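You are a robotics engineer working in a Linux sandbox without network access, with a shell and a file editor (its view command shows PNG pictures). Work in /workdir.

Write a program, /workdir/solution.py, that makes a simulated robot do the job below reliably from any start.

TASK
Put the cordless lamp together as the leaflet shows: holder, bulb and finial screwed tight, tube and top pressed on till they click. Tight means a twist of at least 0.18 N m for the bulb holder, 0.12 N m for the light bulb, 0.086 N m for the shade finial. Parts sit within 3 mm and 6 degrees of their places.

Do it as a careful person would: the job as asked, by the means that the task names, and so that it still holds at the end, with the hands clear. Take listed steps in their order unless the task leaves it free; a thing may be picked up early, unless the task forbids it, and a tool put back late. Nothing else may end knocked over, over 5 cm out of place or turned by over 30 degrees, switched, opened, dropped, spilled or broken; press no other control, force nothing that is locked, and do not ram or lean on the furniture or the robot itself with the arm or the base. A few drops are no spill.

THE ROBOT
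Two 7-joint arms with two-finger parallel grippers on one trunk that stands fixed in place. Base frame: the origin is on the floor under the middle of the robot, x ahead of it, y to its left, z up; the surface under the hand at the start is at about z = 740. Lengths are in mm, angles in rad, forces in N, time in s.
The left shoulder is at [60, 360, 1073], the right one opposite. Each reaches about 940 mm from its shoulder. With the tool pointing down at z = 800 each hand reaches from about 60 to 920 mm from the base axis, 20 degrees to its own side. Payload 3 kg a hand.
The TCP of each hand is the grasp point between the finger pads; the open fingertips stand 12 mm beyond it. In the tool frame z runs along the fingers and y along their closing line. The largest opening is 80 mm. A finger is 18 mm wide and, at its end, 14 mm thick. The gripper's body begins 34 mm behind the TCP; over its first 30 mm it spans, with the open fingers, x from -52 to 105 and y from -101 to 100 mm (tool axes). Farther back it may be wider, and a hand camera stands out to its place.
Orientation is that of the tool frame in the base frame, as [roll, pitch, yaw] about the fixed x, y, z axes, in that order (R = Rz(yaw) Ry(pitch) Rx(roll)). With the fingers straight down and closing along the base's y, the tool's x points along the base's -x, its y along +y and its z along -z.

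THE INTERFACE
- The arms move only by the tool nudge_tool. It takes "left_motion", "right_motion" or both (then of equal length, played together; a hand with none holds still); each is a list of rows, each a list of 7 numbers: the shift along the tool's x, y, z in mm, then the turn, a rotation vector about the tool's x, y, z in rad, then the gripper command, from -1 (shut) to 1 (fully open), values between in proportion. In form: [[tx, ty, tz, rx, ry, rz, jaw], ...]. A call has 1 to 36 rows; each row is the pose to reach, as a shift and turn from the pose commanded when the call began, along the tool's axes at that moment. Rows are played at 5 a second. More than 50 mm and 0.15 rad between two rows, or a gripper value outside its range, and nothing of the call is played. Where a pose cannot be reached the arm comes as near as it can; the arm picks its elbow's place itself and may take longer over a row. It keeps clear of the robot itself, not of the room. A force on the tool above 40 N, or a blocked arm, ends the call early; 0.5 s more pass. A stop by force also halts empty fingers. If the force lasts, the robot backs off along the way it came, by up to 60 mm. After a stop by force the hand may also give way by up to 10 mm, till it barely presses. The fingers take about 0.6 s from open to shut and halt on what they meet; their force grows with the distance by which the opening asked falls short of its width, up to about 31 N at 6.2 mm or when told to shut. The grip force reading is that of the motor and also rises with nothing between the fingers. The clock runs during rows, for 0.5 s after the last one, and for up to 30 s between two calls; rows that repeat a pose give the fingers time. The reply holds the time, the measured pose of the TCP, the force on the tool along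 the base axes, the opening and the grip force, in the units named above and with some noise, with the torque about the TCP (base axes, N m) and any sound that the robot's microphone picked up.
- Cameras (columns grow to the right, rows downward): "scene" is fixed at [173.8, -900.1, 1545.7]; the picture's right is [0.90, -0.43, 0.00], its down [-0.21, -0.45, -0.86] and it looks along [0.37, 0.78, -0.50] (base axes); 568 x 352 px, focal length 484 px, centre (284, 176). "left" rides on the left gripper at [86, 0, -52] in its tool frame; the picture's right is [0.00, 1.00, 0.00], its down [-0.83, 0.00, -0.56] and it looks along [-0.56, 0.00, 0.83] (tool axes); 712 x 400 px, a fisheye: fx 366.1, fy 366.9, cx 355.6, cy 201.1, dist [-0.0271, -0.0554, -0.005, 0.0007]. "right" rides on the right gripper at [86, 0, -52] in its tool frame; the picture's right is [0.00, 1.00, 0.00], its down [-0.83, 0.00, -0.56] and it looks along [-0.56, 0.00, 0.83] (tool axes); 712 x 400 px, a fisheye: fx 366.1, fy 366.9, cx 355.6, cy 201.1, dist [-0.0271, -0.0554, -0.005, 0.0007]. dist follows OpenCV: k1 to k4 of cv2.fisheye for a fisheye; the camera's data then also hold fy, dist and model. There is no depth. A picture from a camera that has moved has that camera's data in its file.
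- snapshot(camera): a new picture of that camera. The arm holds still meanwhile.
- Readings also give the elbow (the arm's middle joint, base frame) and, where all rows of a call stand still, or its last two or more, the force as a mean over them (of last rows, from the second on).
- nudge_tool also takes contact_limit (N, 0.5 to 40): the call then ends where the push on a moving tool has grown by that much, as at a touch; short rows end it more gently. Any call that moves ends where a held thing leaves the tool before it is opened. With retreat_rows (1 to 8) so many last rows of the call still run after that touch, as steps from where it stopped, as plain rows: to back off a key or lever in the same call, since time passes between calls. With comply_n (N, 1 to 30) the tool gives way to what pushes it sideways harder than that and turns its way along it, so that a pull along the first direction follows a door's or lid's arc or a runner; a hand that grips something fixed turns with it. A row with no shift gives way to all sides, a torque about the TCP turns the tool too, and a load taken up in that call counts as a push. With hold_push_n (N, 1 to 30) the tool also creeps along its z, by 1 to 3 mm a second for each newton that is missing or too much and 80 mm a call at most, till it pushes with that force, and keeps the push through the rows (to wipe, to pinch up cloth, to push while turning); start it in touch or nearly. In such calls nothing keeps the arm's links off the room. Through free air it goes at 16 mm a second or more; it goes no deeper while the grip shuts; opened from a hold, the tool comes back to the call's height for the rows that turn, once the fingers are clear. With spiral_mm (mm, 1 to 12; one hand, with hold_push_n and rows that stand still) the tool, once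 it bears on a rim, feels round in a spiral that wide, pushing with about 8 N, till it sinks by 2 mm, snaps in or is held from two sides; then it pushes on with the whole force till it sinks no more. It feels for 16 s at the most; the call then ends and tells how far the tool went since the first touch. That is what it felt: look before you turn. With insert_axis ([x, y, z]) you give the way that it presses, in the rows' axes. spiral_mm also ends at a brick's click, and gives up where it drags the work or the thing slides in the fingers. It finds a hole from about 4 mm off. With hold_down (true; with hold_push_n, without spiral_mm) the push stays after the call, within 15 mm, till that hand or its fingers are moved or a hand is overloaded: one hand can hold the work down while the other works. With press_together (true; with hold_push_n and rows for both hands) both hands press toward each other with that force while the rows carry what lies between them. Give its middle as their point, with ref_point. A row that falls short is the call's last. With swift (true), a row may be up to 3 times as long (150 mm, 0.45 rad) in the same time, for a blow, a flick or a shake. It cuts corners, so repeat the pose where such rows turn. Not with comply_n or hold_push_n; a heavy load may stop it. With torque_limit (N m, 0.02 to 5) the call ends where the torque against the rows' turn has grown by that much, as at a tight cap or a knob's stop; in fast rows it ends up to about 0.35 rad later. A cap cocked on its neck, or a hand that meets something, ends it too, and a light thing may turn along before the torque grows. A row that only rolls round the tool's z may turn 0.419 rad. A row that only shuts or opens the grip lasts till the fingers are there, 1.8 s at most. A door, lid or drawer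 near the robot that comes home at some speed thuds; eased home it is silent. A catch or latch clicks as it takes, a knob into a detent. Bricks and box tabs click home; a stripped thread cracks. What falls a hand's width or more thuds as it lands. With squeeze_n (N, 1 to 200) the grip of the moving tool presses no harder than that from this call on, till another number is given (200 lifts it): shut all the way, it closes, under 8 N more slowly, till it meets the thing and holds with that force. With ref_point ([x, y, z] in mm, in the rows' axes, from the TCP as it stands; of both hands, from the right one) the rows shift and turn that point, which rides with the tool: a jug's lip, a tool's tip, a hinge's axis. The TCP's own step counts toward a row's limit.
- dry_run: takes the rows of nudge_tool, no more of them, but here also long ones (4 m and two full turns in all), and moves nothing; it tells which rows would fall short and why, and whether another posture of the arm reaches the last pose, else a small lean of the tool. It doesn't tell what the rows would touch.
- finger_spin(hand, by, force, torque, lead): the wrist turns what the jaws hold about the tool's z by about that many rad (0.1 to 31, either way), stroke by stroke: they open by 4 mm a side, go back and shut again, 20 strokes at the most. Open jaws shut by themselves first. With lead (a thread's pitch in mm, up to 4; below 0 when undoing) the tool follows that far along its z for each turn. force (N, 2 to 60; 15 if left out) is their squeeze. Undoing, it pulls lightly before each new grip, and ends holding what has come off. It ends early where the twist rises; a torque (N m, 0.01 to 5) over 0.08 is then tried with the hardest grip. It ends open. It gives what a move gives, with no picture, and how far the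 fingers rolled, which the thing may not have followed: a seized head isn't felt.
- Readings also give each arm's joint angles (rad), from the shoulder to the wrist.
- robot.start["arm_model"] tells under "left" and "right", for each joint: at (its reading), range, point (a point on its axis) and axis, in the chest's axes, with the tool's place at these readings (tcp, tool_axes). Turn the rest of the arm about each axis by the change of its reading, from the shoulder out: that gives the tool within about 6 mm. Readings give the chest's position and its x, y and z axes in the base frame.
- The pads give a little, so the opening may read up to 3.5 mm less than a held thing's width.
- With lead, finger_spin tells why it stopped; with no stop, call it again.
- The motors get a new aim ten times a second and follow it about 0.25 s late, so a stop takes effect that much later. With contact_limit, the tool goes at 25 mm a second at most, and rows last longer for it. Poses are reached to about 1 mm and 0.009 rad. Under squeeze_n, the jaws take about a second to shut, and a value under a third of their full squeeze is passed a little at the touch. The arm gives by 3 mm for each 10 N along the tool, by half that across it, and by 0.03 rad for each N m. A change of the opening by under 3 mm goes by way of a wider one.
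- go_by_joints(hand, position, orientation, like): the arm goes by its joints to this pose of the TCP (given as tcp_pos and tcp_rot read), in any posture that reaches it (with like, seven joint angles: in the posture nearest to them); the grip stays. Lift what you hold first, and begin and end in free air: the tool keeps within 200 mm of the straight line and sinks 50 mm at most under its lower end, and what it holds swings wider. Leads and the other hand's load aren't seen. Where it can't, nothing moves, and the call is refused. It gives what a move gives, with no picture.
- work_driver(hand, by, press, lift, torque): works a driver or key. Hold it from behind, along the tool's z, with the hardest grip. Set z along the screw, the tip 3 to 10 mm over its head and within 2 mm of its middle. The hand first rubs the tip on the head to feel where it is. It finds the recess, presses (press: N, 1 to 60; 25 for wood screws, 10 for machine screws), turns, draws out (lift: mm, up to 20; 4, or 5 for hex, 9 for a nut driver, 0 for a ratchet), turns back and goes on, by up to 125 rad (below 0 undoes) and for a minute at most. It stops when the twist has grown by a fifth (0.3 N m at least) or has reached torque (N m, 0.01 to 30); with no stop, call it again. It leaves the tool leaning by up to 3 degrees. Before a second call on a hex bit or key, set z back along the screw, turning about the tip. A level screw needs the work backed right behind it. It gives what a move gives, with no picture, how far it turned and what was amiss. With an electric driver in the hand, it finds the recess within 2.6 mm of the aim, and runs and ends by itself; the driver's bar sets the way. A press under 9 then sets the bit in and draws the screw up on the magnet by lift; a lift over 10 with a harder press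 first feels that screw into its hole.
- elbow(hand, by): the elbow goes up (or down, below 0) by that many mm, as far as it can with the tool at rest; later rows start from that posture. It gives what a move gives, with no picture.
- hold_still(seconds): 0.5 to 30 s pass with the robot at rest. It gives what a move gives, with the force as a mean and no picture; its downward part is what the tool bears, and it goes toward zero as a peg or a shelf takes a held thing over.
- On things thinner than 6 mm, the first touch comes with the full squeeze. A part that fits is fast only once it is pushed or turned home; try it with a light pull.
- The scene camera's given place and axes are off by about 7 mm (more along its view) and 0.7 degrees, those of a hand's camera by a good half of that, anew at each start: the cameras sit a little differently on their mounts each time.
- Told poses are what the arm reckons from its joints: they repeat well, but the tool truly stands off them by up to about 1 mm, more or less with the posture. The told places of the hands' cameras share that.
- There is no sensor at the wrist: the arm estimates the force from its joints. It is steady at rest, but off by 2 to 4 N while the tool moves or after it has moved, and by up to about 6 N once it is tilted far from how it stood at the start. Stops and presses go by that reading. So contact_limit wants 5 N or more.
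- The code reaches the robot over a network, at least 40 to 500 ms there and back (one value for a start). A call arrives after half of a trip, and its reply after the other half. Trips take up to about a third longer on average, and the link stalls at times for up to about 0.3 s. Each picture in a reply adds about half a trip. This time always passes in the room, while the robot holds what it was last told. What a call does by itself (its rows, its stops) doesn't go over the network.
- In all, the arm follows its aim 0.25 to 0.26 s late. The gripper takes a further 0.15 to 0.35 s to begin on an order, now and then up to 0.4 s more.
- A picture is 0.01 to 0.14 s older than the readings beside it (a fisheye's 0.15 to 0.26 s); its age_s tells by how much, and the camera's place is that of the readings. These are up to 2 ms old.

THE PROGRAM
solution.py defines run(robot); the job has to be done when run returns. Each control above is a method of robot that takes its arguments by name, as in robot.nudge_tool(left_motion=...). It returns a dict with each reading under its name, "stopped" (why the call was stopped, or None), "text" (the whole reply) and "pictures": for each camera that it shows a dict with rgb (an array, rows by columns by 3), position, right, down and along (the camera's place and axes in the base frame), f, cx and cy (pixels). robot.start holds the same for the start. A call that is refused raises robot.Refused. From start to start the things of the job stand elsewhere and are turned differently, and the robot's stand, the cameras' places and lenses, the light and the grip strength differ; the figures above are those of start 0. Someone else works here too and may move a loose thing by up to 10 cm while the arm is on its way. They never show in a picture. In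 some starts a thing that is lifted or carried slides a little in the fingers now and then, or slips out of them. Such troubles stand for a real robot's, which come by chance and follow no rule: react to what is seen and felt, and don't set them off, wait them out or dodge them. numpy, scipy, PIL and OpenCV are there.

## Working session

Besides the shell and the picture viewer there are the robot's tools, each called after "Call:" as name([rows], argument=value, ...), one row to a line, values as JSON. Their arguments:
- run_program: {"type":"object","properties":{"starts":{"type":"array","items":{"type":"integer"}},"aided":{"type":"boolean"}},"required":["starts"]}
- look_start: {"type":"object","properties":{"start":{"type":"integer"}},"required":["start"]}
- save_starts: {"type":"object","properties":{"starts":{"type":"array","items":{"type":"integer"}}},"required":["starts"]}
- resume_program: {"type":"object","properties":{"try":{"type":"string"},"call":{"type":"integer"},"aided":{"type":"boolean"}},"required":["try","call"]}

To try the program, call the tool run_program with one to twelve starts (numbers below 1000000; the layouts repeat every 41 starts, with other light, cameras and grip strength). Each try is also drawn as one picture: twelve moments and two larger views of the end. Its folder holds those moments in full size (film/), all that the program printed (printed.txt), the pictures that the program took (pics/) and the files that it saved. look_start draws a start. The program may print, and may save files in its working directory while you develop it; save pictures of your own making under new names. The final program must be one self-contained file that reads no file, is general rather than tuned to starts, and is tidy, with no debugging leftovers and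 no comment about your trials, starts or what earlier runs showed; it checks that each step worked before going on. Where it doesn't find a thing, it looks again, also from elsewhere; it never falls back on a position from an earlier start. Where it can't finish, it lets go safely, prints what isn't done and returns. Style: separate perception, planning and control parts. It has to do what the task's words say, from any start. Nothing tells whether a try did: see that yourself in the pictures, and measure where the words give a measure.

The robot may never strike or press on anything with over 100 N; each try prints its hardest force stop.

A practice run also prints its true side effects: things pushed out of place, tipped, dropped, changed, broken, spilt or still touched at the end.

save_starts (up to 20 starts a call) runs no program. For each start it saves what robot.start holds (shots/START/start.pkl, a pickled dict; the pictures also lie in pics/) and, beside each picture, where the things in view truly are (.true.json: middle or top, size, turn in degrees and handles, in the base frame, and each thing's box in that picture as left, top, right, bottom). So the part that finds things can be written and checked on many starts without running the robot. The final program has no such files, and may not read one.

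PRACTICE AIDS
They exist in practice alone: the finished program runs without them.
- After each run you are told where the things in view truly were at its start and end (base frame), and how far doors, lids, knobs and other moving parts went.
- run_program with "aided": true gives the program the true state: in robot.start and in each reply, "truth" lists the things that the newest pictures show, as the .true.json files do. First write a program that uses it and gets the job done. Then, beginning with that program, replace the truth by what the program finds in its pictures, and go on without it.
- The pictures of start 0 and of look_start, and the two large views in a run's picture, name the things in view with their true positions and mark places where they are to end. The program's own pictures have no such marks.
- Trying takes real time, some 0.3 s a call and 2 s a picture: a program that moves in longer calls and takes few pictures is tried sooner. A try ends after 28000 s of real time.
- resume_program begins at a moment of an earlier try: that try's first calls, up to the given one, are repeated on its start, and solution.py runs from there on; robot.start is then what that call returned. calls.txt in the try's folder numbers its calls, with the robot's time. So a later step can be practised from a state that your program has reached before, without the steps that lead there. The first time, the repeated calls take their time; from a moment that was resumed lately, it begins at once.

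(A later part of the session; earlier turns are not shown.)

View /workdir/runs/015_start7/film.png

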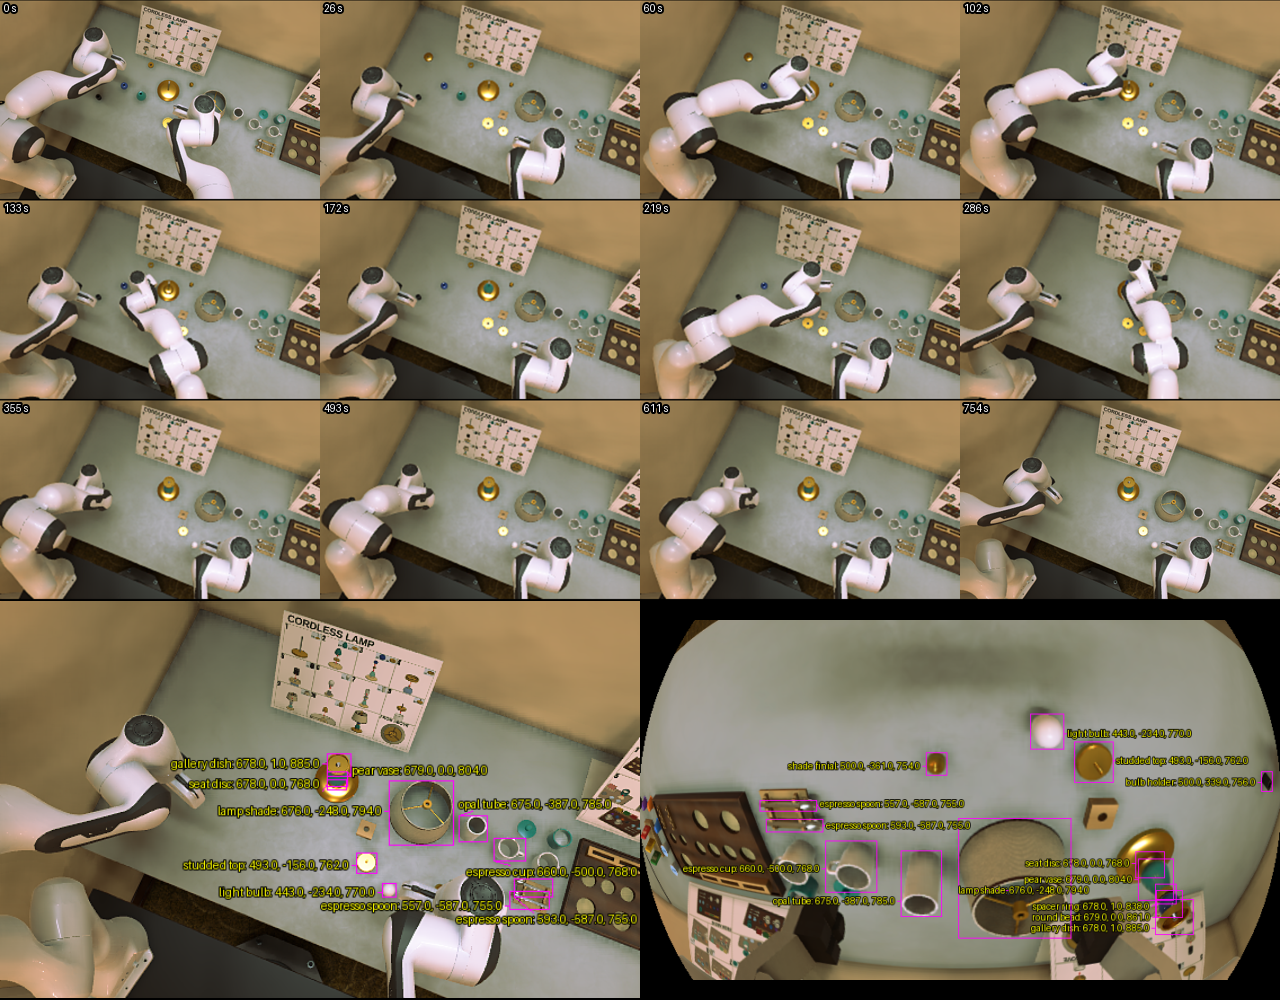

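```bash
cd /workdir && wc -l src/*.py dev/hooks.py && cat src/a_parts.py && cat src/d_plan.py
```

```text
  150 src/a_parts.py
  264 src/b_percep.py
  250 src/c_find.py
  382 src/d_plan.py
  552 src/e_control.py
   67 dev/hooks.py
 1665 total
"""Puts the cordless lamp together with two arms and their hand cameras.

Lengths are in mm, angles in rad, places in the robot's base frame. The file has four parts:
the catalogue of the lamp's parts, perception, planning and control.
"""
import contextlib
import functools
import itertools
from dataclasses import dataclass, field, replace

import cv2
import numpy as np
from scipy import ndimage, optimize
from scipy.spatial.transform import Rotation

TABLE = 740.0
UP = np.array([0.0, 0.0, 1.0])
SIDES = ("left", "right")


def unit(v):
    return v / (np.linalg.norm(v, axis=-1, keepdims=True) + 1e-12)


def turned(vector):
    return Rotation.from_rotvec(vector).as_matrix()


def frame_about(axis):
    """Three orthonormal rows, the last of which is the axis."""
    first = unit(np.cross([0.0, 1.0, 0.0] if abs(axis[1]) < 0.9 else [1.0, 0.0, 0.0], axis))
    return np.array([first, np.cross(axis, first), axis])


def wrapped(angle):
    return (angle + np.pi) % (2 * np.pi) - np.pi


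def ramp(value, zero_at, one_at):
    return np.clip((value - zero_at) / (one_at - zero_at), 0.0, 1.0)


# ======================================================================================
# The lamp's parts
# ======================================================================================

@dataclass(eq=False)
class Part:
    """A body of revolution. Its own heights count from its underside, along its axis."""
    name: str
    colour: str
    solids: list            # convex pieces from the bottom up, each a list of (radius, height)
    rims: list = ()         # circles inside the outline: (radius, height, +1 on top or -1 underneath)
    mark: tuple = None      # the patch by which it is spotted: colour, height, radius
    leans: tuple = (90,)    # the angles in degrees at which it can lie after a fall
    grip: float = 0.0       # the height at which it is gripped
    width: float = 0.0      # what the gripper reads when it holds it there
    fixing: str = "loose"   # loose, screw or click
    brink: float = 0.0      # heights of its underside over the table: where it bears if it misses its hole,
    lands: float = 0.0      # how far it is lowered,
    seat: float = 0.0       # and where it sits in the finished lamp
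    pitch: float = 0.0      # of its thread
    tight: float = 0.0      # the twist in N m that counts as tight

    def __post_init__(self):
        self.solids = [np.array(solid, float) for solid in self.solids]
        self.profile = np.vstack(self.solids)
        self.radius, self.height = self.profile.max(axis=0)
        levels = np.arange(0.25, self.height, 0.5)
        radii = np.max([np.interp(levels, solid[:, 1], solid[:, 0], 0, 0) for solid in self.solids], axis=0)
        self.middle = float(np.average(levels, weights=radii ** 2))
        self.mark = self.mark or (self.colour, self.middle, self.radius)

    def extent(self, height, angle):
        """How far it reaches from a point of its axis, in a direction at that angle to the axis."""
        radii, heights = self.profile.T
        return float(np.max(radii * abs(np.sin(angle)) + (heights - height) * np.cos(angle)))

    def rest_height(self, lean):
        """The height of its middle over the table when its axis leans by that much."""
        return self.extent(self.middle, np.pi - lean)


FOOT = Part("lamp foot", "brass", [[(61, 0), (61, 9), (55, 13), (40, 18), (20, 22)], [(4.8, 22), (4.4, 152)]],
            leans=(), grip=126, width=9)
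SEAT = Part("seat disc", "brass", [[(26.9, 0), (26.9, 8.4), (24, 10.5), (12, 13)]], [(6.1, 13, 1), (6.1, 0, -1)],
            leans=(90, 180), grip=14, width=52, brink=152.5, lands=108, seat=22)
VASE = Part("pear vase", "teal", [[(19, 0), (25, 7), (27.2, 17), (24.6, 30), (19, 45), (13.6, 57)]],
            [(5.4, 57, 1), (5.4, 0, -1)], leans=(110, 180), grip=25, width=55.5, brink=152.5, lands=98, seat=35)
RING = Part("spacer ring", "brass", [[(16.4, 0), (16.4, 10), (15.5, 11)]], [(6.1, 11, 1), (6.1, 0, -1)],
            grip=14, width=32.4, brink=152.5, lands=108, seat=93)
BEAD = Part("round bead", "blue", [[(11, 0), (16, 5), (19, 11), (19.8, 17), (19, 23), (16, 29), (11, 34)]],
            [(5.3, 33, 1), (5.3, 1, -1)], leans=(50, 70, 90), grip=17, width=40, brink=152.5, lands=106, seat=104)
DISH = Part("gallery dish", "brass", [[(28.6, 0), (28.9, 13.3)]], [(5.8, 3.6, 1), (5.8, 0, -1)],
            leans=(90, 180), grip=14, width=58, brink=152.5, lands=138, seat=138)
HOLDER = Part("bulb holder", "black", [[(13.5, 0), (13.5, 31)]], [(7, 31, 1), (5, 0, -1)], leans=(90, 180),
              grip=26, width=27, fixing="screw", brink=152.5, lands=146, seat=142, pitch=1.3, tight=0.18)
BULB = Part("light bulb", "white",
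            [[(6.2, 0), (6.2, 12)], [(9.7, 12), (14.7, 22), (17.3, 33), (17.3, 43), (14.4, 52), (9, 58), (1, 61)]],
            mark=("bright", 54, 13), leans=(78,),
            grip=42, width=33, fixing="screw", brink=174, lands=168, seat=161.3, pitch=2.8, tight=0.12)
TUBE = Part("opal tube", "white", [[(25, 0), (25, 89.5)]], [(21.2, 89.5, 1), (21.2, 0, -1)], mark=("dark", 89.5, 18),
            grip=75, width=49.2, fixing="click", brink=151.5, lands=143, seat=142)
TOP = Part("studded top", "brass",
           [[(20.7, 0), (20.7, 6.5)], [(25.6, 6.5), (25.6, 13.3), (23.5, 16.5)], [(2.7, 16.5), (2.7, 43.5)]],
           leans=(128,), grip=15, width=50.6, fixing="click", brink=232, lands=226, seat=225)
SHADE = Part("lamp shade", "beige", [[(85, 0), (65.8, 99.5)], [(11.1, 90), (11.1, 107.7)]],
             [(62.8, 99.5, 1), (3.8, 107.7, 1)], mark=("brass", 106, 13), leans=(),
             grip=110, width=21, brink=179, lands=152, seat=152)
FINIAL = Part("shade finial", "brass", [[(11.4, 0), (11.5, 13), (8.8, 20), (4.5, 25), (1, 27.6)]], [(3, 0, -1)],
              grip=18, width=23, fixing="screw", brink=269, lands=266, seat=260, pitch=1.0, tight=0.086)
ORDER = (SEAT, VASE, RING, BEAD, DISH, HOLDER, BULB, TUBE, TOP, SHADE, FINIAL)


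@functools.cache
def lamp_with(count):
    """The shape of the lamp once so many parts are on its foot."""
    base, rod = FOOT.solids
    solids = [base] + [solid + [0, part.seat] for part in ORDER[:count] for solid in part.solids]
    if HOLDER not in ORDER[:count]:
        solids.append(np.maximum(rod, [0, solids[-1][-1, 1]]))
    return Part("lamp", "brass", solids, mark=FOOT.mark)


@dataclass
class Pose:
    """Where a part is: the middle of its underside, and its axis."""
    base: np.ndarray
    axis: np.ndarray = field(default_factory=UP.copy)

    def at(self, height):
        return self.base + height * self.axis

    @property
    def lean(self):
        return float(np.arccos(np.clip(self.axis[2], -1.0, 1.0)))

    @property
    def heading(self):
        return float(np.arctan2(self.axis[1], self.axis[0]))


def standing(xy, height=0.0):
    return Pose(np.array([xy[0], xy[1], TABLE + height]))


def resting(part, xy, heading, lean):
    """The pose of a part that rests on the table with its middle over xy."""
    axis = np.array([np.sin(lean) * np.cos(heading), np.sin(lean) * np.sin(heading), np.cos(lean)])
    return Pose(np.array([xy[0], xy[1], TABLE + part.rest_height(lean)]) - part.middle * axis, axis)


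# ======================================================================================
# Planning
# ======================================================================================

DOWN = np.diag([-1.0, 1.0, -1.0])
FINGERTIP = 12.0                    # how far the fingers stand beyond the TCP
PALM = 34.0                         # how far the gripper's body begins behind it
LONGEST_STRETCH = 714.0             # from shoulder to wrist
UPPER_ARM, LOWER_ARM = 326.6, 392.8
LAST_JOINT = (-3.65, 2.08)
FOREARM = [(0, -72), (0, 0), (0, 72), (80, -60), (80, 0), (80, 60), (160, -25), (160, 25), (240, 0), (320, 0)]


def swing(yaw, tilt):
    """A tilt about the fingers' closing line, then a yaw about the vertical."""
    (cy, ct), (sy, st) = np.cos([yaw, tilt]), np.sin([yaw, tilt])
    return np.array([[cy * ct, -sy, cy * st], [sy * ct, cy, sy * st], [-st, 0.0, ct]])


@dataclass
class Stance:
    """A pose of a hand whose closing line is level. The yaw is not wrapped: it tells how the wrist is wound."""
    point: np.ndarray
    yaw: float = 0.0
    tilt: float = 0.0

    @property
    def axes(self):
        return swing(self.yaw, self.tilt) @ DOWN

    def raised(self, by):
        return Stance(self.point + by * UP, self.yaw, self.tilt)

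    def at_height(self, z):
        return self.raised(z - self.point[2])

    def toward(self, other, share):
        return Stance(*(a + share * (b - a) for a, b in zip(vars(self).values(), vars(other).values())))


@functools.cache
def hand_balls(opening):
    """Balls (x, y, z, radius) in the tool's axes that fill the hand, the two fingertips first."""
    balls = [(0, side * (opening / 2 + y), z, r) for y, z, r in ((7, 3, 9), (9, -12, 11), (17, -26, 12)) for side in (-1, 1)]
    balls += [(x, y, -PALM - 5, 5) for x in (-47, -20, 7, 32) for y in np.linspace(-96, 96, 9)]
    balls += [(x, y, -PALM - 5, 5) for x in (55, 78, 100) for y in (-25, 0, 25)]
    balls += [(-5, y, -75, 38) for y in (-63, -21, 21, 63)] + [(80, 0, -68, 30), (0, 0, -130, 50), (0, 0, -200, 55)]
    return np.array(balls, float)


class Limb:
    """The geometry of one arm."""

    def __init__(self, side, shoulder):
        self.side, self.shoulder = side, shoulder
        self.winding = 1.0 if side == "left" else -1.0

    def bearing(self, point):
        return float(np.arctan2(point[1] - self.shoulder[1], point[0] - self.shoulder[0]))

    def wrist(self, stance):
        along = stance.axes[:, 2]
        flange = stance.point - 207 * along
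        back = self.shoulder - flange
        return flange + 88 * unit(back - (back @ along) * along)

    def stretch(self, stance):
        return float(np.linalg.norm(self.wrist(stance) - self.shoulder))

    def forearm(self, stance):
        """The way from the wrist to the raised elbow, and the way at right angles to it under the arm."""
        back = self.shoulder - self.wrist(stance)
        span = np.linalg.norm(back)
        rise = np.arccos(min(1.0, (span ** 2 + LOWER_ARM ** 2 - UPPER_ARM ** 2) / (2 * span * LOWER_ARM)))
        back, over = back / span, unit(UP - back[2] * back / span ** 2)
        return np.cos(rise) * back + np.sin(rise) * over, np.sin(rise) * back - np.cos(rise) * over

    def bend(self, stance):
        """How far the wrist is bent down; it cannot be bent far the other way."""
        to_elbow, under = self.forearm(stance)
        return float(np.arctan2(stance.axes[:, 2] @ under, -stance.axes[:, 2] @ to_elbow)) - 0.21

    def drawn_in(self, stance):
        """The stance, brought nearer to the shoulder as far as it is out of reach."""
        inward = unit((self.shoulder - stance.point) * [1, 1, 0])
        while self.stretch(stance) > LONGEST_STRETCH:
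            stance = Stance(stance.point + 2 * inward, stance.yaw, stance.tilt)
        return stance

    def yaws(self, point, first=None, step=np.pi / 12):
        """The yaws that the wrist allows at a point, in steps from the first."""
        bearing = self.bearing(point)
        yaws = (bearing if first is None else first) + step * np.arange(-20, 21)
        wound = self.winding * (yaws - bearing)
        return yaws[(wound > LAST_JOINT[0] + 0.4) & (wound < LAST_JOINT[1] - 0.4)]

    def balls(self, stance, opening):
        """Balls in the base frame that fill the hand, the wrist and the forearm."""
        hand = hand_balls(opening)
        wrist, forearm = self.wrist(stance), self.forearm(stance)[0]
        across = unit(np.cross(forearm, stance.axes[:, 2]))
        arm = [(*(wrist + length * forearm + aside * across), 56) for length, aside in FOREARM]
        return np.vstack([np.column_stack([stance.point + hand[:, :3] @ stance.axes.T, hand[:, 3]]), arm])

    def cost(self, stance, opening, posts):
        """How awkward a stance is and how near it comes to things; infinite where it cannot be taken."""
        stretch, bend = self.stretch(stance), self.bend(stance)
        balls = self.balls(stance, opening)
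        over_table = balls[2:, 2] - balls[2:, 3] - TABLE
        if stretch > LONGEST_STRETCH or bend < -0.35 or over_table.min() < 2:
            return np.inf
        aside = np.hypot(balls[:, :1] - posts[:, 0], balls[:, 1:2] - posts[:, 1]) - posts[:, 2]
        above = balls[:, 2:3] - posts[:, 3]
        gaps = np.hypot(np.maximum(aside, 0), np.maximum(above, 0)) + np.minimum(np.maximum(aside, above), 0)
        gaps = gaps.min(axis=1, initial=np.inf) - balls[:, 3]
        if gaps.min() < -6:
            return np.inf
        crowding = np.sum((np.maximum(14 - gaps, 0) / 7) ** 2) + 0.5 * ramp(gaps.min(), 35, 10)
        posture = 0.2 * (stance.yaw - self.bearing(stance.point)) ** 2 + 4 * stance.tilt ** 2 + 1.5 * abs(stance.tilt)
        return crowding + posture + 1.5 * ramp(stretch, 670, LONGEST_STRETCH) ** 2 + 4 * ramp(bend, 0.35, -0.35) ** 2


@dataclass
class Hold:
    """A part in a hand: its underside in the tool's axes, and the hand's tilt at which it is upright."""
    part: Part
    base: np.ndarray
    slant: float

    @property
    def axis(self):
        return DOWN @ swing(0.0, -self.slant) @ UP

    @property
    def opening(self):
        return min(80.0, round(self.part.width) + 24.0)

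    def stance(self, xy, height, yaw, tilt=None):
        """The hand's stance with the part's middle over xy and its lowest point at a height over the table."""
        stance = Stance(np.zeros(3), yaw, self.slant if tilt is None else tilt)
        middle = [*xy, TABLE + height + self.part.rest_height(stance.tilt - self.slant)]
        stance.point = middle - stance.axes @ (self.base + self.part.middle * self.axis)
        return stance


def grasp_of(part, pose, yaw, tilt):
    """The stance in which a hand takes a part, with palm and fingertips clear, and the hold that comes of it."""
    stance = Stance(pose.at(part.grip), yaw, tilt)
    slant = tilt - pose.lean * (1 if np.cos(yaw - pose.heading) > 0 else -1)
    stance.point = stance.point - max(0.0, part.extent(part.grip, slant) - PALM + 2.5) * stance.axes[:, 2]
    lowest = TABLE + (part.grip - FINGERTIP if pose.lean == 0 else 2.0)
    stance.point[2] = max(stance.point[2], lowest + FINGERTIP * np.cos(tilt) + 9 * abs(np.sin(tilt)))
    return stance, Hold(part, stance.axes.T @ (pose.base - stance.point), slant)


def upright_hold(part):
    return grasp_of(part, standing((0, 0)), 0.0, 0.0)[1]


def posts_of(part, pose):
    if pose.lean == 0:
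        return [(*pose.base[:2], solid[:, 0].max(), pose.base[2] + solid[:, 1].max()) for solid in part.solids]
    middle = pose.at(part.middle)
    return [(*middle[:2], max(part.radius, 0.6 * part.height), middle[2] + part.extent(part.middle, pose.lean))]


@dataclass
class Scene:
    """What is believed to be on the table."""
    lamp: np.ndarray = None
    count: int = 0                                  # of the parts that are on the lamp
    loose: dict = field(default_factory=dict)       # the poses of the others
    clutter: np.ndarray = field(default_factory=lambda: np.zeros((0, 4)))
    unseen: set = field(default_factory=set)        # the parts that were not known when the clutter was mapped

    def things(self, without=()):
        """The known things with their poses; FOOT stands for the lamp."""
        lamp = [] if FOOT in without else [(lamp_with(self.count), standing(self.lamp))]
        return lamp + [(part, pose) for part, pose in self.loose.items() if part not in without]

    def posts(self, near, without=(), within=300.0):
        posts = np.vstack([self.clutter, *(posts_of(*thing) for thing in self.things(without))])
        return posts[np.linalg.norm(posts[:, :2] - near[:2], axis=1) - posts[:, 2] < within]

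    def has_room(self, part, xy):
        """Whether a part could be there: not where another is, nor in something taller than itself."""
        tall = self.clutter[self.clutter[:, 3] > TABLE + max(part.height, 2 * part.radius) + 30]
        others = [(other, pose.at(other.middle)[:2]) for other, pose in self.things(without=(part,))]
        return (np.linalg.norm(tall[:, :2] - xy, axis=1).min(initial=np.inf) > 14
                and not any(overlap(Find(part, standing(xy)), *other) for other in others))

    def place(self, part, pose):
        """Notes where a part is; what was taken for clutter there is that part."""
        self.loose[part] = pose
        apart = np.linalg.norm(self.clutter[:, :2] - pose.at(part.middle)[:2], axis=1)
        self.clutter = self.clutter[apart > max(part.radius, 0.6 * part.height) + 20] if part in self.unseen else self.clutter
        self.unseen.discard(part)

    def skyline(self):
        if self.lamp is None:
            return TABLE + FOOT.height
        return max(post[3] for thing in self.things() for post in posts_of(*thing))

    def later(self, count):
        """The scene as it will be when so many parts are on the lamp."""
        return replace(self, count=count, loose={part: self.loose[part] for part in ORDER[count:] if part in self.loose})

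    def pose_of(self, part):
        return standing(self.lamp) if part is FOOT else self.loose[part]


@dataclass
class Plan:
    """Take a part, and bring it over the lamp or to a free spot on the table."""
    cost: float
    limb: Limb
    grasp: Stance
    hold: Hold
    spot: np.ndarray        # None for the lamp
    yaw: float
    tilt: float


class Planner:
    UPRIGHT_TILTS = np.radians([0, -8, 8, -16, 16, -23, 23, -30, 30])
    ANY_TILTS = np.radians(np.arange(-60, 61, 4))
    SPOTS = np.array(list(itertools.product(np.arange(420.0, 761, 20), np.arange(-360.0, 361, 20))))
    DETOUR = 3.0        # the cost of setting a part down on the way

    def __init__(self, limbs):
        self.limbs = limbs

    def grasps(self, scene, part):
        """For each arm, tilt and way round, the best grasp: (cost, limb, stance, hold)."""
        pose = scene.pose_of(part)
        posts = scene.posts(pose.base, without=(part,))
        found = {}
        for limb in self.limbs:
            lying = 0 < pose.lean < 3
            yaws = limb.yaws(pose.base, pose.heading, np.pi) if lying else limb.yaws(pose.base)
            for yaw, tilt in itertools.product(yaws, self.UPRIGHT_TILTS if pose.lean == 0 else self.ANY_TILTS):
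                stance, hold = grasp_of(part, pose, yaw, tilt)
                cost = limb.cost(stance, hold.opening, posts)
                key = limb, tilt, round(hold.slant, 2), yaw if lying else None
                if cost < found.get(key, [np.inf])[0]:
                    found[key] = cost, limb, stance, hold
        return sorted(found.values(), key=lambda grasp: grasp[0])

    def mounting(self, scene, limb, hold):
        """The best yaw in which an arm puts a held part on the lamp: (cost, yaw)."""
        part, options = hold.part, [(np.inf, 0.0)]
        if abs(hold.slant) <= (0.01 if part.fixing != "loose" else 0.45):
            posts = scene.posts(scene.lamp, without=(part, FOOT))
            for yaw in limb.yaws(scene.lamp):
                above = hold.stance(scene.lamp, lamp_with(scene.count).height + 5, yaw)
                if limb.stretch(above) < LONGEST_STRETCH:
                    options.append((limb.cost(hold.stance(scene.lamp, part.lands, yaw), hold.opening, posts), yaw))
        return min(options)

    def mounting_plans(self, scene, part):
        if scene.pose_of(part).lean > 0:
            return []
        plans = []
        for cost, limb, stance, hold in self.grasps(scene, part):
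            more, yaw = self.mounting(scene, limb, hold)
            plans.append(Plan(cost + more, limb, stance, hold, None, yaw, hold.slant))
        return sorted((plan for plan in plans if plan.cost < np.inf), key=lambda plan: plan.cost)

    def free_spot(self, scene, part, limb, failed=()):
        """A roomy place in easy reach of this arm, and of one that reaches the lamp well."""
        lamp_limb = min(self.limbs, key=lambda other: np.linalg.norm(scene.lamp - other.shoulder[:2]))
        if np.linalg.norm(scene.lamp - limb.shoulder[:2]) < 745:
            lamp_limb = limb
        posts = scene.posts(scene.lamp, without=(part,), within=np.inf)
        room = (np.linalg.norm(self.SPOTS[:, None] - posts[:, :2], axis=2) - posts[:, 2]).min(axis=1)
        far = np.max([np.linalg.norm(self.SPOTS - arm.shoulder[:2], axis=1) for arm in (limb, lamp_limb)], axis=0)
        from_lamp = np.linalg.norm(self.SPOTS - scene.lamp, axis=1)
        cost = (8 * ramp(room - part.radius, 110, 0) ** 2 + 10 * ramp(far, 680, 800) ** 2 + 10 * ramp(from_lamp, 260, 100) ** 2
                + ramp(self.SPOTS[:, 0], 500, 400) ** 2 + np.linalg.norm(self.SPOTS - scene.pose_of(part).base[:2], axis=1) / 600)
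        for spot in failed:
            cost[np.linalg.norm(self.SPOTS - spot, axis=1) < 80] = np.inf
        return self.SPOTS[np.argmin(cost)]

    def setting_down(self, scene, limb, hold, spot):
        """The ways to set a held part down, as nearly upright as can be: (cost, yaw, tilt), the best first."""
        part = hold.part
        posts = scene.posts(spot, without=(part,))
        topples = np.arctan2(part.profile[0, 0], part.middle)
        tilts = [hold.slant] if abs(hold.slant) < 0.55 else sorted(self.ANY_TILTS, key=lambda tilt: abs(tilt - hold.slant))
        options = []
        for tilt in tilts:
            if len(options) > 40:
                break
            for yaw in limb.yaws(spot, step=np.pi / 6):
                stance = hold.stance(spot, 0.0, yaw, tilt)
                cost = limb.cost(stance, hold.opening, posts) + 12 * ((tilt - hold.slant) / topples) ** 2
                if cost < np.inf and stance.point[2] > TABLE + FINGERTIP * np.cos(tilt) + 9 * abs(np.sin(tilt)):
                    options.append((cost, yaw, tilt))
        return sorted(options)

    def shifting_plans(self, scene, part, spot=None):
        """Plans that set a part down upright on a free spot."""
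        spots = {limb: self.free_spot(scene, part, limb) if spot is None else spot for limb in self.limbs}
        grasps = self.grasps(scene, part)
        if scene.pose_of(part).lean > 0:
            grasps = sorted(grasps, key=lambda grasp: grasp[0] + 12 * abs(grasp[3].slant))
        plans = [Plan(cost + more + self.DETOUR, limb, stance, hold, spots[limb], yaw, tilt)
                 for cost, limb, stance, hold in grasps[:10]
                 for more, yaw, tilt in self.setting_down(scene, limb, hold, spots[limb])[:4]]
        return sorted(plans, key=lambda plan: plan.cost)

    def crowding(self, scene, part):
        """The cost of the best grasp of a part."""
        return min((grasp[0] for grasp in self.grasps(scene, part)), default=np.inf)

    def crowded_by(self, scene, part):
        """A neighbour that is better shifted before a part is taken, if there is one."""
        cost = self.crowding(scene, part)
        for other, pose in scene.loose.items() if cost > 2 * self.DETOUR else ():
            if other is not part and np.linalg.norm(pose.base - scene.loose[part].base) < 260 + other.radius:
                cleared = replace(scene, loose={p: scene.loose[p] for p in scene.loose if p is not other})
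                if self.crowding(cleared, part) + self.DETOUR < cost and self.crowding(scene, other) < cost:
                    return other
        return None

    def in_the_way(self, scene, part):
        """A part that is better shifted first: it crowds this one, or the growing lamp would crowd it."""
        for other, pose in scene.loose.items():
            if other is not part and np.linalg.norm(pose.base[:2] - scene.lamp) < 300:
                cost = self.crowding(scene.later(ORDER.index(other)), other)
                if cost > 2 * self.DETOUR:
                    now, soon = self.crowding(scene, other), self.crowding(scene.later(scene.count + 1), other)
                    if now + self.DETOUR < cost and now + 0.5 < soon:
                        return self.crowded_by(scene, other) or other
        return self.crowded_by(scene, part)

    def plans(self, scene, part):
        """The ways to bring a part onto the lamp or a step nearer to it, the best first."""
        later = min(self.DETOUR, *(self.mounting(scene, limb, upright_hold(part))[0] for limb in self.limbs))
        shifts = [replace(plan, cost=plan.cost + later) for plan in self.shifting_plans(scene, part)]
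        return sorted(self.mounting_plans(scene, part) + shifts, key=lambda plan: plan.cost)

    def foot_place(self, scene):
        """Where the foot must go so that an arm can screw on its highest part, or None if it may stay."""
        def stretch(xy):
            return min(limb.stretch(Stance(np.array([*xy, TABLE + FINIAL.brink + FINIAL.grip + 5]))) for limb in self.limbs)

        if stretch(scene.lamp) < LONGEST_STRETCH - 12:
            return None
        posts = scene.posts(scene.lamp, without=(FOOT,))

        def cost(xy):
            room = np.min(np.linalg.norm(posts[:, :2] - xy, axis=1) - posts[:, 2], initial=200.0) - FOOT.radius
            return ramp(stretch(xy), LONGEST_STRETCH - 30, LONGEST_STRETCH) ** 2 + 0.7 * ramp(room, 40, 0) ** 2

        return min((scene.lamp + step * way[:2] for way in CIRCLE for step in (25, 40)), key=cost)

    def views_round(self, scene, limb, xy, count):
        """Stances from which an arm's camera sees a place closely, from sides as far apart as is safe."""
        posts, bearing = scene.posts(xy), limb.bearing(xy)

        def view(turn):
            yaw = bearing + turn
            return limb.drawn_in(Stance(np.array([xy[0] - 64 * np.cos(yaw), xy[1] - 64 * np.sin(yaw), scene.skyline() + 45]), yaw))

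        return [view(min((wish, wish / 2, 0.0), key=lambda turn: limb.cost(view(turn), 80.0, posts) + 3 * abs(turn - wish)))
                for wish in np.linspace(-0.9, 0.9, count)]

    def way(self, scene, limb, start, goal, hold=None):
        """Stances that lead from start to goal: straight up, across over everything, and straight down."""
        def hangs(stance):
            balls = limb.balls(stance, 80.0)
            lowest = np.min(balls[:, 2] - balls[:, 3])
            if hold:
                middle = stance.point + stance.axes @ (hold.base + hold.part.middle * hold.axis)
                lowest = min(lowest, middle[2] - hold.part.rest_height(stance.tilt - hold.slant))
            return stance.point[2] - lowest

        height = scene.skyline() + 25 + max(hangs(start.toward(goal, share)) for share in (0.0, 0.5, 1.0))
        return [limb.drawn_in(end.at_height(max(height, end.point[2]))) for end in (start, goal)] + [goal]
```

```bash
cd /workdir && cat src/e_control.py | head -420
```

```text
# ======================================================================================
# Control
# ======================================================================================

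class Setback(Exception):
    """A step has not worked, and can be tried again."""


class Slipped(Setback):
    """The part has left the fingers."""


class Stuck(Exception):
    """The job cannot be finished."""


class Arm(Limb):
    """Moves one hand, and takes pictures with its camera."""
    GIVE = 0.6          # mm by which the arm yields to each newton that it presses with

    def __init__(self, robot, side):
        start = robot.start
        shoulder = np.array(start["chest position"]) + start["arm_model"][side]["point"][0] @ np.array(start["chest axes"])
        super().__init__(side, shoulder)
        self.robot, self.jaw, self.hold, self.clicks = robot, 1.0, None, 0
        self.read(start)
        self.aim = self.point, self.axes
        self.lens = Lens(start["pictures"][side], self.point, self.axes)
        self.home = Stance(np.array([400.0, 0.92 * shoulder[1], TABLE + 320]))

    def read(self, reply):
        self.point = np.array(reply[f"{self.side}_tcp_pos"], float)
        self.axes = Rotation.from_euler("xyz", reply[f"{self.side}_tcp_rot"]).as_matrix()
        self.force = np.array(reply[f"{self.side}_force"], float)
        self.width = reply[f"{self.side}_gripper_width"]
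        self.last_joint = reply[f"{self.side}_joint angles"][6]
        self.elbow = np.array(reply[f"{self.side}_elbow"], float)
        self.stopped = reply["stopped"]
        self.clicks += any(sound in str(reply.get("heard")) for sound in ("snap", "click"))

    @property
    def stance(self):
        """Where the hand was last told to be."""
        point, axes = self.aim
        wound = self.bearing(point) + self.winding * self.last_joint
        yaw = wound + wrapped(np.arctan2(-axes[0, 1], axes[1, 1]) - wound)
        return Stance(point, yaw, float(np.arctan2(axes[2, 0], -axes[2, 2])))

    def rows_to(self, stances):
        point, axes = self.aim
        return [[*map(float, (stance.point - point) @ axes), *map(float, Rotation.from_matrix(axes.T @ stance.axes).as_rotvec()), self.jaw]
                for stance in stances]

    def steps(self, stances, stride, turn):
        """The way through the stances, cut into steps no longer than these."""
        steps = []
        for start, end in itertools.pairwise([self.stance, *stances]):
            count = max(np.linalg.norm(end.point - start.point) / stride, np.hypot(end.yaw - start.yaw, end.tilt - start.tilt) / turn)
            steps += [start.toward(end, share) for share in np.linspace(0, 1, int(count) + 2)[1:]]
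        return steps

    def can_follow(self, stances):
        """Asks the robot, without moving, whether the arm gets through these stances."""
        reply = self.robot.dry_run(**{f"{self.side}_motion": self.rows_to(self.steps(stances, 1000.0, 1.2))})
        return "every row is in reach" in reply["text"]

    def play(self, steps, **options):
        self.read(self.robot.nudge_tool(**{f"{self.side}_motion": self.rows_to(steps)}, **options))
        goal = steps[-1]
        astray = np.linalg.norm(self.point - goal.point)
        share = 1.0 if self.stopped or astray > 4 or "hold_push_n" in options else 0.4
        self.aim = (goal.point + share * (self.point - goal.point),
                    goal.axes @ turned(share * Rotation.from_matrix(goal.axes.T @ self.axes).as_rotvec()))
        if self.hold and self.width < self.hold.part.width / 2:
            part, self.hold = self.hold.part, None
            raise Slipped(f"the {part.name} has slipped out")
        return astray

    def go(self, *stances, stride=45.0):
        """Through free air."""
        steps = self.steps(stances, stride, 0.135)
        for first in range(0, len(steps), 21):
            astray = self.play(steps[first:first + 21] + steps[-1:] * (first + 21 >= len(steps)))
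            if self.stopped or astray > 12:
                raise Setback(f"the {self.side} arm did not get through")

    def settle(self, stance):
        """Takes a stance that is near, as exactly as the arm can."""
        for _ in range(3):
            self.go(stance)
            if np.linalg.norm((self.point - stance.point)[:2]) < 0.45:
                return

    def lower(self, stance, stride, limit=6.0):
        """Down to a stance, or until the hand meets something; tells whether it got there."""
        for _ in range(5):
            before = self.point[2]
            self.play(self.steps([stance], stride, 0.1)[:36], contact_limit=limit)
            if self.point[2] < stance.point[2] + 1.2:
                return True
            if self.point[2] > before - 1 or (self.stopped and self.force[2] > 0.7 * limit):
                break
        return False

    def raise_elbow(self):
        """Brings the elbow back to the top if it has sunk sideways."""
        sunk = (self.wrist(self.stance) + LOWER_ARM * self.forearm(self.stance)[0] - self.elbow)[2]
        if sunk > 12:
            self.read(self.robot.elbow(hand=self.side, by=float(sunk)))

    def push(self, newtons, **options):
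        """Presses straight down with that force, and eases off again."""
        self.play([self.stance] * 6, hold_push_n=newtons, **options)
        if self.force[2] > 6:
            self.play([self.stance.raised(self.GIVE * self.force[2])])

    def fingers(self, opening):
        """Opens the fingers that wide, or shuts them for 0."""
        self.jaw, self.hold = opening / 40 - 1.0, None
        self.play([self.stance])

    def spin(self, by, torque, lead):
        """Turns what lies between the fingers; gives how far, and whether the twist was reached."""
        self.hold = None
        reply = self.robot.finger_spin(hand=self.side, by=by, force=20, torque=torque, lead=lead)
        self.read(reply)
        self.aim, self.jaw = (self.point, self.axes), self.width / 40 - 1.0
        return abs(float(reply["fingers rolled"])), "rose to the torque" in (self.stopped or "")

    def look(self):
        return Picture(self.robot.snapshot(camera=self.side)["pictures"][self.side], self.lens, self.width)

    @property
    def underside(self):
        """The height over the table of the held part's underside."""
        return (self.point + self.axes @ self.hold.base)[2] - TABLE


# x, y, yaw and tilt of the hands, the angles in degrees; the second round is for what the first has missed
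SURVEYS = (
    {"left": [(400, 300, 0, 5), (640, 130, 65, 0), (640, 330, -65, 0), (640, 280, 5, -10), (520, 150, 0, 0)],
     "right": [(400, -300, 0, 5), (640, -330, 65, 0), (640, -30, -65, 0), (640, -230, 0, -12), (520, -30, 0, 0)]},
    {"left": [(380, 120, 0, 12), (520, 330, -40, 0), (740, 200, 75, 0), (740, 300, -80, 0), (540, 60, 50, 0)],
     "right": [(380, -120, 0, 12), (520, -380, 35, 0), (740, -300, 80, 0), (720, -120, -75, 0), (520, -100, -50, 0)]},
)


class Job:
    """Puts the lamp together, part by part, and checks each."""

    def __init__(self, robot):
        self.arms = [Arm(robot, side) for side in SIDES]
        self.planner = Planner(self.arms)
        self.scene = Scene()
        self.lamp_views = {}        # for each arm, the number of parts on the lamp and its last pictures of it
        self.landmarks = {}         # for each thing that has not been touched since, its name in the calibration
        self.fast = set()           # the parts that were felt to be tight or heard to click
        self.done = []              # the parts that were also seen in their places

    def assemble(self):
        self.with_retries(self.take_stock)
        self.with_retries(self.bring_foot_in_reach)
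        for part in ORDER:
            self.with_retries(self.install, part)
            self.done.append(part)

    def with_retries(self, step, *arguments):
        trouble = None
        for _ in range(14):
            try:
                if step(*arguments):
                    return
            except Setback as setback:
                trouble = setback
        raise Stuck(trouble or "no way to go on was found")

    # ---- moving about ----

    def make_way_for(self, arm):
        for other in self.arms:
            if other is not arm:
                self.park(other)

    def travel(self, arm, goal):
        self.make_way_for(arm)
        arm.go(*self.planner.way(self.scene, arm, arm.stance, goal, arm.hold))

    def park(self, arm):
        if np.linalg.norm(arm.point - arm.home.point) > 10:
            arm.go(*self.planner.way(self.scene, arm, arm.stance, arm.home, arm.hold))

    def withdraw(self, arm):
        """Straight up, clear of everything, with the fingers wide open."""
        here = arm.stance
        arm.go(here.raised(15), self.planner.way(self.scene, arm, here, here.raised(15))[1], stride=25.0)
        arm.fingers(80)

    # ---- looking ----

    def survey(self, stations):
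        pictures = []
        for arm in self.arms:
            for x, y, yaw, tilt in stations[arm.side]:
                self.travel(arm, Stance(np.array([x, y, arm.home.point[2]]), *np.radians([yaw, tilt])))
                pictures.append(arm.look())
        return pictures

    def look_round(self, arm, xy, count):
        pictures = []
        for stance in self.planner.views_round(self.scene, arm, xy, count):
            self.travel(arm, stance)
            pictures.append(arm.look())
        return pictures

    def learn_from(self, part, pose, pictures):
        note_sightings(part, pose, pictures, self.landmarks.setdefault(part, object()), 6)

    def recalibrate(self):
        calibrate([arm.lens for arm in self.arms])

    def take_stock(self):
        """Finds the foot, the parts and the clutter, and calibrates the cameras on them."""
        pictures, found = [], {}
        for stations in SURVEYS:
            pictures += self.survey(stations)
            calibrate_on_table(pictures, [arm.lens for arm in self.arms])
            found = {find.part: find.pose for find in find_standing((FOOT, *ORDER), pictures)}
            if len(found) > len(ORDER):
                break
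        if FOOT not in found:
            raise Stuck("the lamp foot was not found")
        for part, pose in found.items():
            self.learn_from(part, pose, pictures)
        self.recalibrate()
        self.scene.clutter = clutter_posts(pictures, found.items())
        self.scene.lamp, self.scene.loose = found.pop(FOOT).base[:2], found
        self.scene.unseen = set(ORDER) - set(found)
        return True

    def nearest_arm(self, xy):
        return min(self.arms, key=lambda arm: np.linalg.norm(arm.shoulder[:2] - xy))

    def search(self, part, near=None):
        """Looks for a part that is not where it was: round that place first, then everywhere."""
        def find_round(place):
            return find_anyhow(part, self.look_round(self.nearest_arm(place), place, 3),
                               lambda xy: np.linalg.norm(xy - place) < 190 and self.scene.has_room(part, xy))

        self.scene.loose.pop(part, None)
        self.landmarks.pop(part, None)
        find = None if near is None else find_round(near)
        if find and find.pose.lean > 0 and np.linalg.norm(find.xy - near) > 50:
            find = find_round(find.xy)
        for stations in SURVEYS:
            if not find:
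                find = find_anyhow(part, self.survey(stations), lambda xy: self.scene.has_room(part, xy))
                find = find and find_round(find.xy)
        if find:
            self.scene.place(part, find.pose)

    def inspect_lamp(self, arm):
        """Looks at the lamp from several sides and measures its place; gives the pictures."""
        scene = self.scene
        for attempt in range(4):
            pictures = self.look_round(arm, scene.lamp, 2 if arm in self.lamp_views else 3)
            place = find_lamp(scene.count, pictures, scene.lamp)
            if place is not None:
                break
            self.forget_lamp()
            place = find_lamp(scene.count, self.survey(SURVEYS[attempt % 2]) if attempt else pictures)
            scene.lamp = scene.lamp if place is None else place
        else:
            raise Stuck("the lamp is not seen")
        if np.linalg.norm(place - scene.lamp) > 2.5:
            self.forget_lamp()
        if scene.count == 0:
            self.learn_from(FOOT, standing(place), pictures)
            self.recalibrate()
        scene.lamp, self.lamp_views[arm] = place, (scene.count, pictures)
        return pictures

    def forget_lamp(self):
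        self.landmarks.pop(FOOT, None)
        self.lamp_views.clear()

    def lamp_for(self, arm):
        """The lamp's place by this arm's pictures, with all that has been learnt of its camera since."""
        place = find_lamp(*self.lamp_views[arm], self.scene.lamp)
        return self.scene.lamp if place is None else place

    # ---- taking a part and setting it down ----

    def feasible(self, plans):
        """The first of the plans that its arm can follow."""
        for plan in plans[:30]:
            arm, hold = plan.limb, plan.hold
            if plan.spot is None:
                goal = hold.stance(self.scene.lamp, hold.part.lands, plan.yaw)
            else:
                goal = hold.stance(plan.spot, 0.0, plan.yaw, plan.tilt)
            self.make_way_for(arm)
            arm.raise_elbow()
            if (arm.can_follow(self.planner.way(self.scene, arm, arm.stance, plan.grasp)
                               + self.planner.way(self.scene, arm, plan.grasp, goal, hold))):
                return plan
        return None

    def sighted(self, arm, part, pose, span):
        """The pose of a part in a new picture; searches for the part if it is no longer there."""
        picture = arm.look()
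        find = fitted([picture], part, shifted(pose), [span, span])
        if find.score < 0.22:
            self.withdraw(arm)
            self.search(part, pose.at(part.middle)[:2])
            raise Setback(f"the {part.name} was not where it had been")
        if pose.lean == 0:
            self.learn_from(part, find.pose, [picture])
            self.recalibrate()
            find = fitted([picture], part, shifted(find.pose), [3, 3])
        return find.pose

    def take(self, plan):
        """Grips a part; gives the depth in the hand at which it is then seen."""
        arm, part, scene = plan.limb, plan.hold.part, self.scene
        pose = scene.pose_of(part)
        hover = pose.at(part.middle)[2] + part.extent(part.middle, pose.lean) + 30
        self.travel(arm, arm.drawn_in(plan.grasp.at_height(hover + 70)))
        if part is not FOOT:
            pose = self.sighted(arm, part, pose, 12)
            arm.go(arm.drawn_in(grasp_of(part, pose, plan.grasp.yaw, plan.grasp.tilt)[0].at_height(hover)))
            pose = scene.loose[part] = self.sighted(arm, part, pose, 5)
        stance, hold = grasp_of(part, pose, plan.grasp.yaw, plan.grasp.tilt)
        self.landmarks.pop(part, None)
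        arm.jaw = hold.opening / 40 - 1.0
        arm.settle(stance.at_height(hover - 10))
        if arm.lower(stance, 6.0, limit=8.0):
            arm.fingers(0)
            if abs(arm.width - part.width) < 5:
                hold.base = (pose.base - arm.point) @ arm.axes * [1, 0, 1]
                arm.hold = hold
                depth = depth_in_hand(arm.look(), part, hold.base, hold.axis)
                self.recalibrate()
                return depth
            arm.fingers(hold.opening)
        self.withdraw(arm)
        if part is not FOOT:
            self.search(part, pose.at(part.middle)[:2])
        raise Setback(f"the {part.name} could not be gripped")

    def set_down(self, arm, spot, yaw, tilt):
        """Lowers the held part onto the table and lets go."""
        hold = arm.hold
        self.travel(arm, hold.stance(spot, 40.0, yaw, tilt))
        if arm.lower(hold.stance(spot, 10.0, yaw, tilt), 5.0, limit=8.0):
            arm.lower(hold.stance(spot, -2.5, yaw, tilt), 1.0, limit=5.0)
        if arm.point[2] > hold.stance(spot, 9.0, yaw, tilt).point[2]:
            raise Setback(f"the {hold.part.name} did not get down to the table")
        arm.fingers(hold.opening)
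        if hold.part is FOOT:
            self.scene.lamp = spot
            self.forget_lamp()
        else:
            self.scene.place(hold.part, standing(spot))
        self.withdraw(arm)
        if abs(tilt - hold.slant) > 0.1:
            self.search(hold.part, spot)

    def put_aside(self, arm):
        """Sets the held part down again, to take it anew."""
        hold, tried = arm.hold, []
        for _ in range(4):
            spot = self.planner.free_spot(self.scene, hold.part, arm, tried)
            tried.append(spot)
            for _, yaw, tilt in self.planner.setting_down(self.scene, arm, hold, spot)[:4]:
                if arm.can_follow(self.planner.way(self.scene, arm, arm.stance, hold.stance(spot, 0.0, yaw, tilt), hold)):
                    try:
                        return self.set_down(arm, spot, yaw, tilt)
                    except Setback:
                        if not arm.hold:
                            raise
                        break
        raise Stuck(f"the {hold.part.name} cannot be set down")

    def carry_out(self, plan):
        """Takes a part, and sets it down or mounts it."""
        arm, part = plan.limb, plan.hold.part
        if plan.spot is None and self.lamp_views.get(arm, [None])[0] != self.scene.count:
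            self.inspect_lamp(arm)
        depth = self.take(plan)
        try:
            try:
                if plan.spot is None:
                    self.mount(arm, plan.yaw, depth)
                else:
                    self.set_down(arm, plan.spot, plan.yaw, plan.tilt)
            except Setback:
                if arm.hold:
                    self.put_aside(arm)
                raise
        except Slipped:
            place = arm.point[:2]
            self.withdraw(arm)
            if part is not FOOT:
                self.search(part, place)
            raise

    def bring_foot_in_reach(self):
        place = self.planner.foot_place(self.scene)
        if place is None:
            return True
        blocking = [part for part, pose in self.scene.loose.items()
                    if np.linalg.norm(pose.base[:2] - place) < FOOT.radius + part.radius + 12]
        if blocking:
            plan = self.feasible(self.planner.shifting_plans(self.scene, blocking[0]))
        else:
            self.inspect_lamp(self.nearest_arm(self.scene.lamp))
            plan = self.feasible(self.planner.shifting_plans(self.scene, FOOT, place))
        if plan:
```

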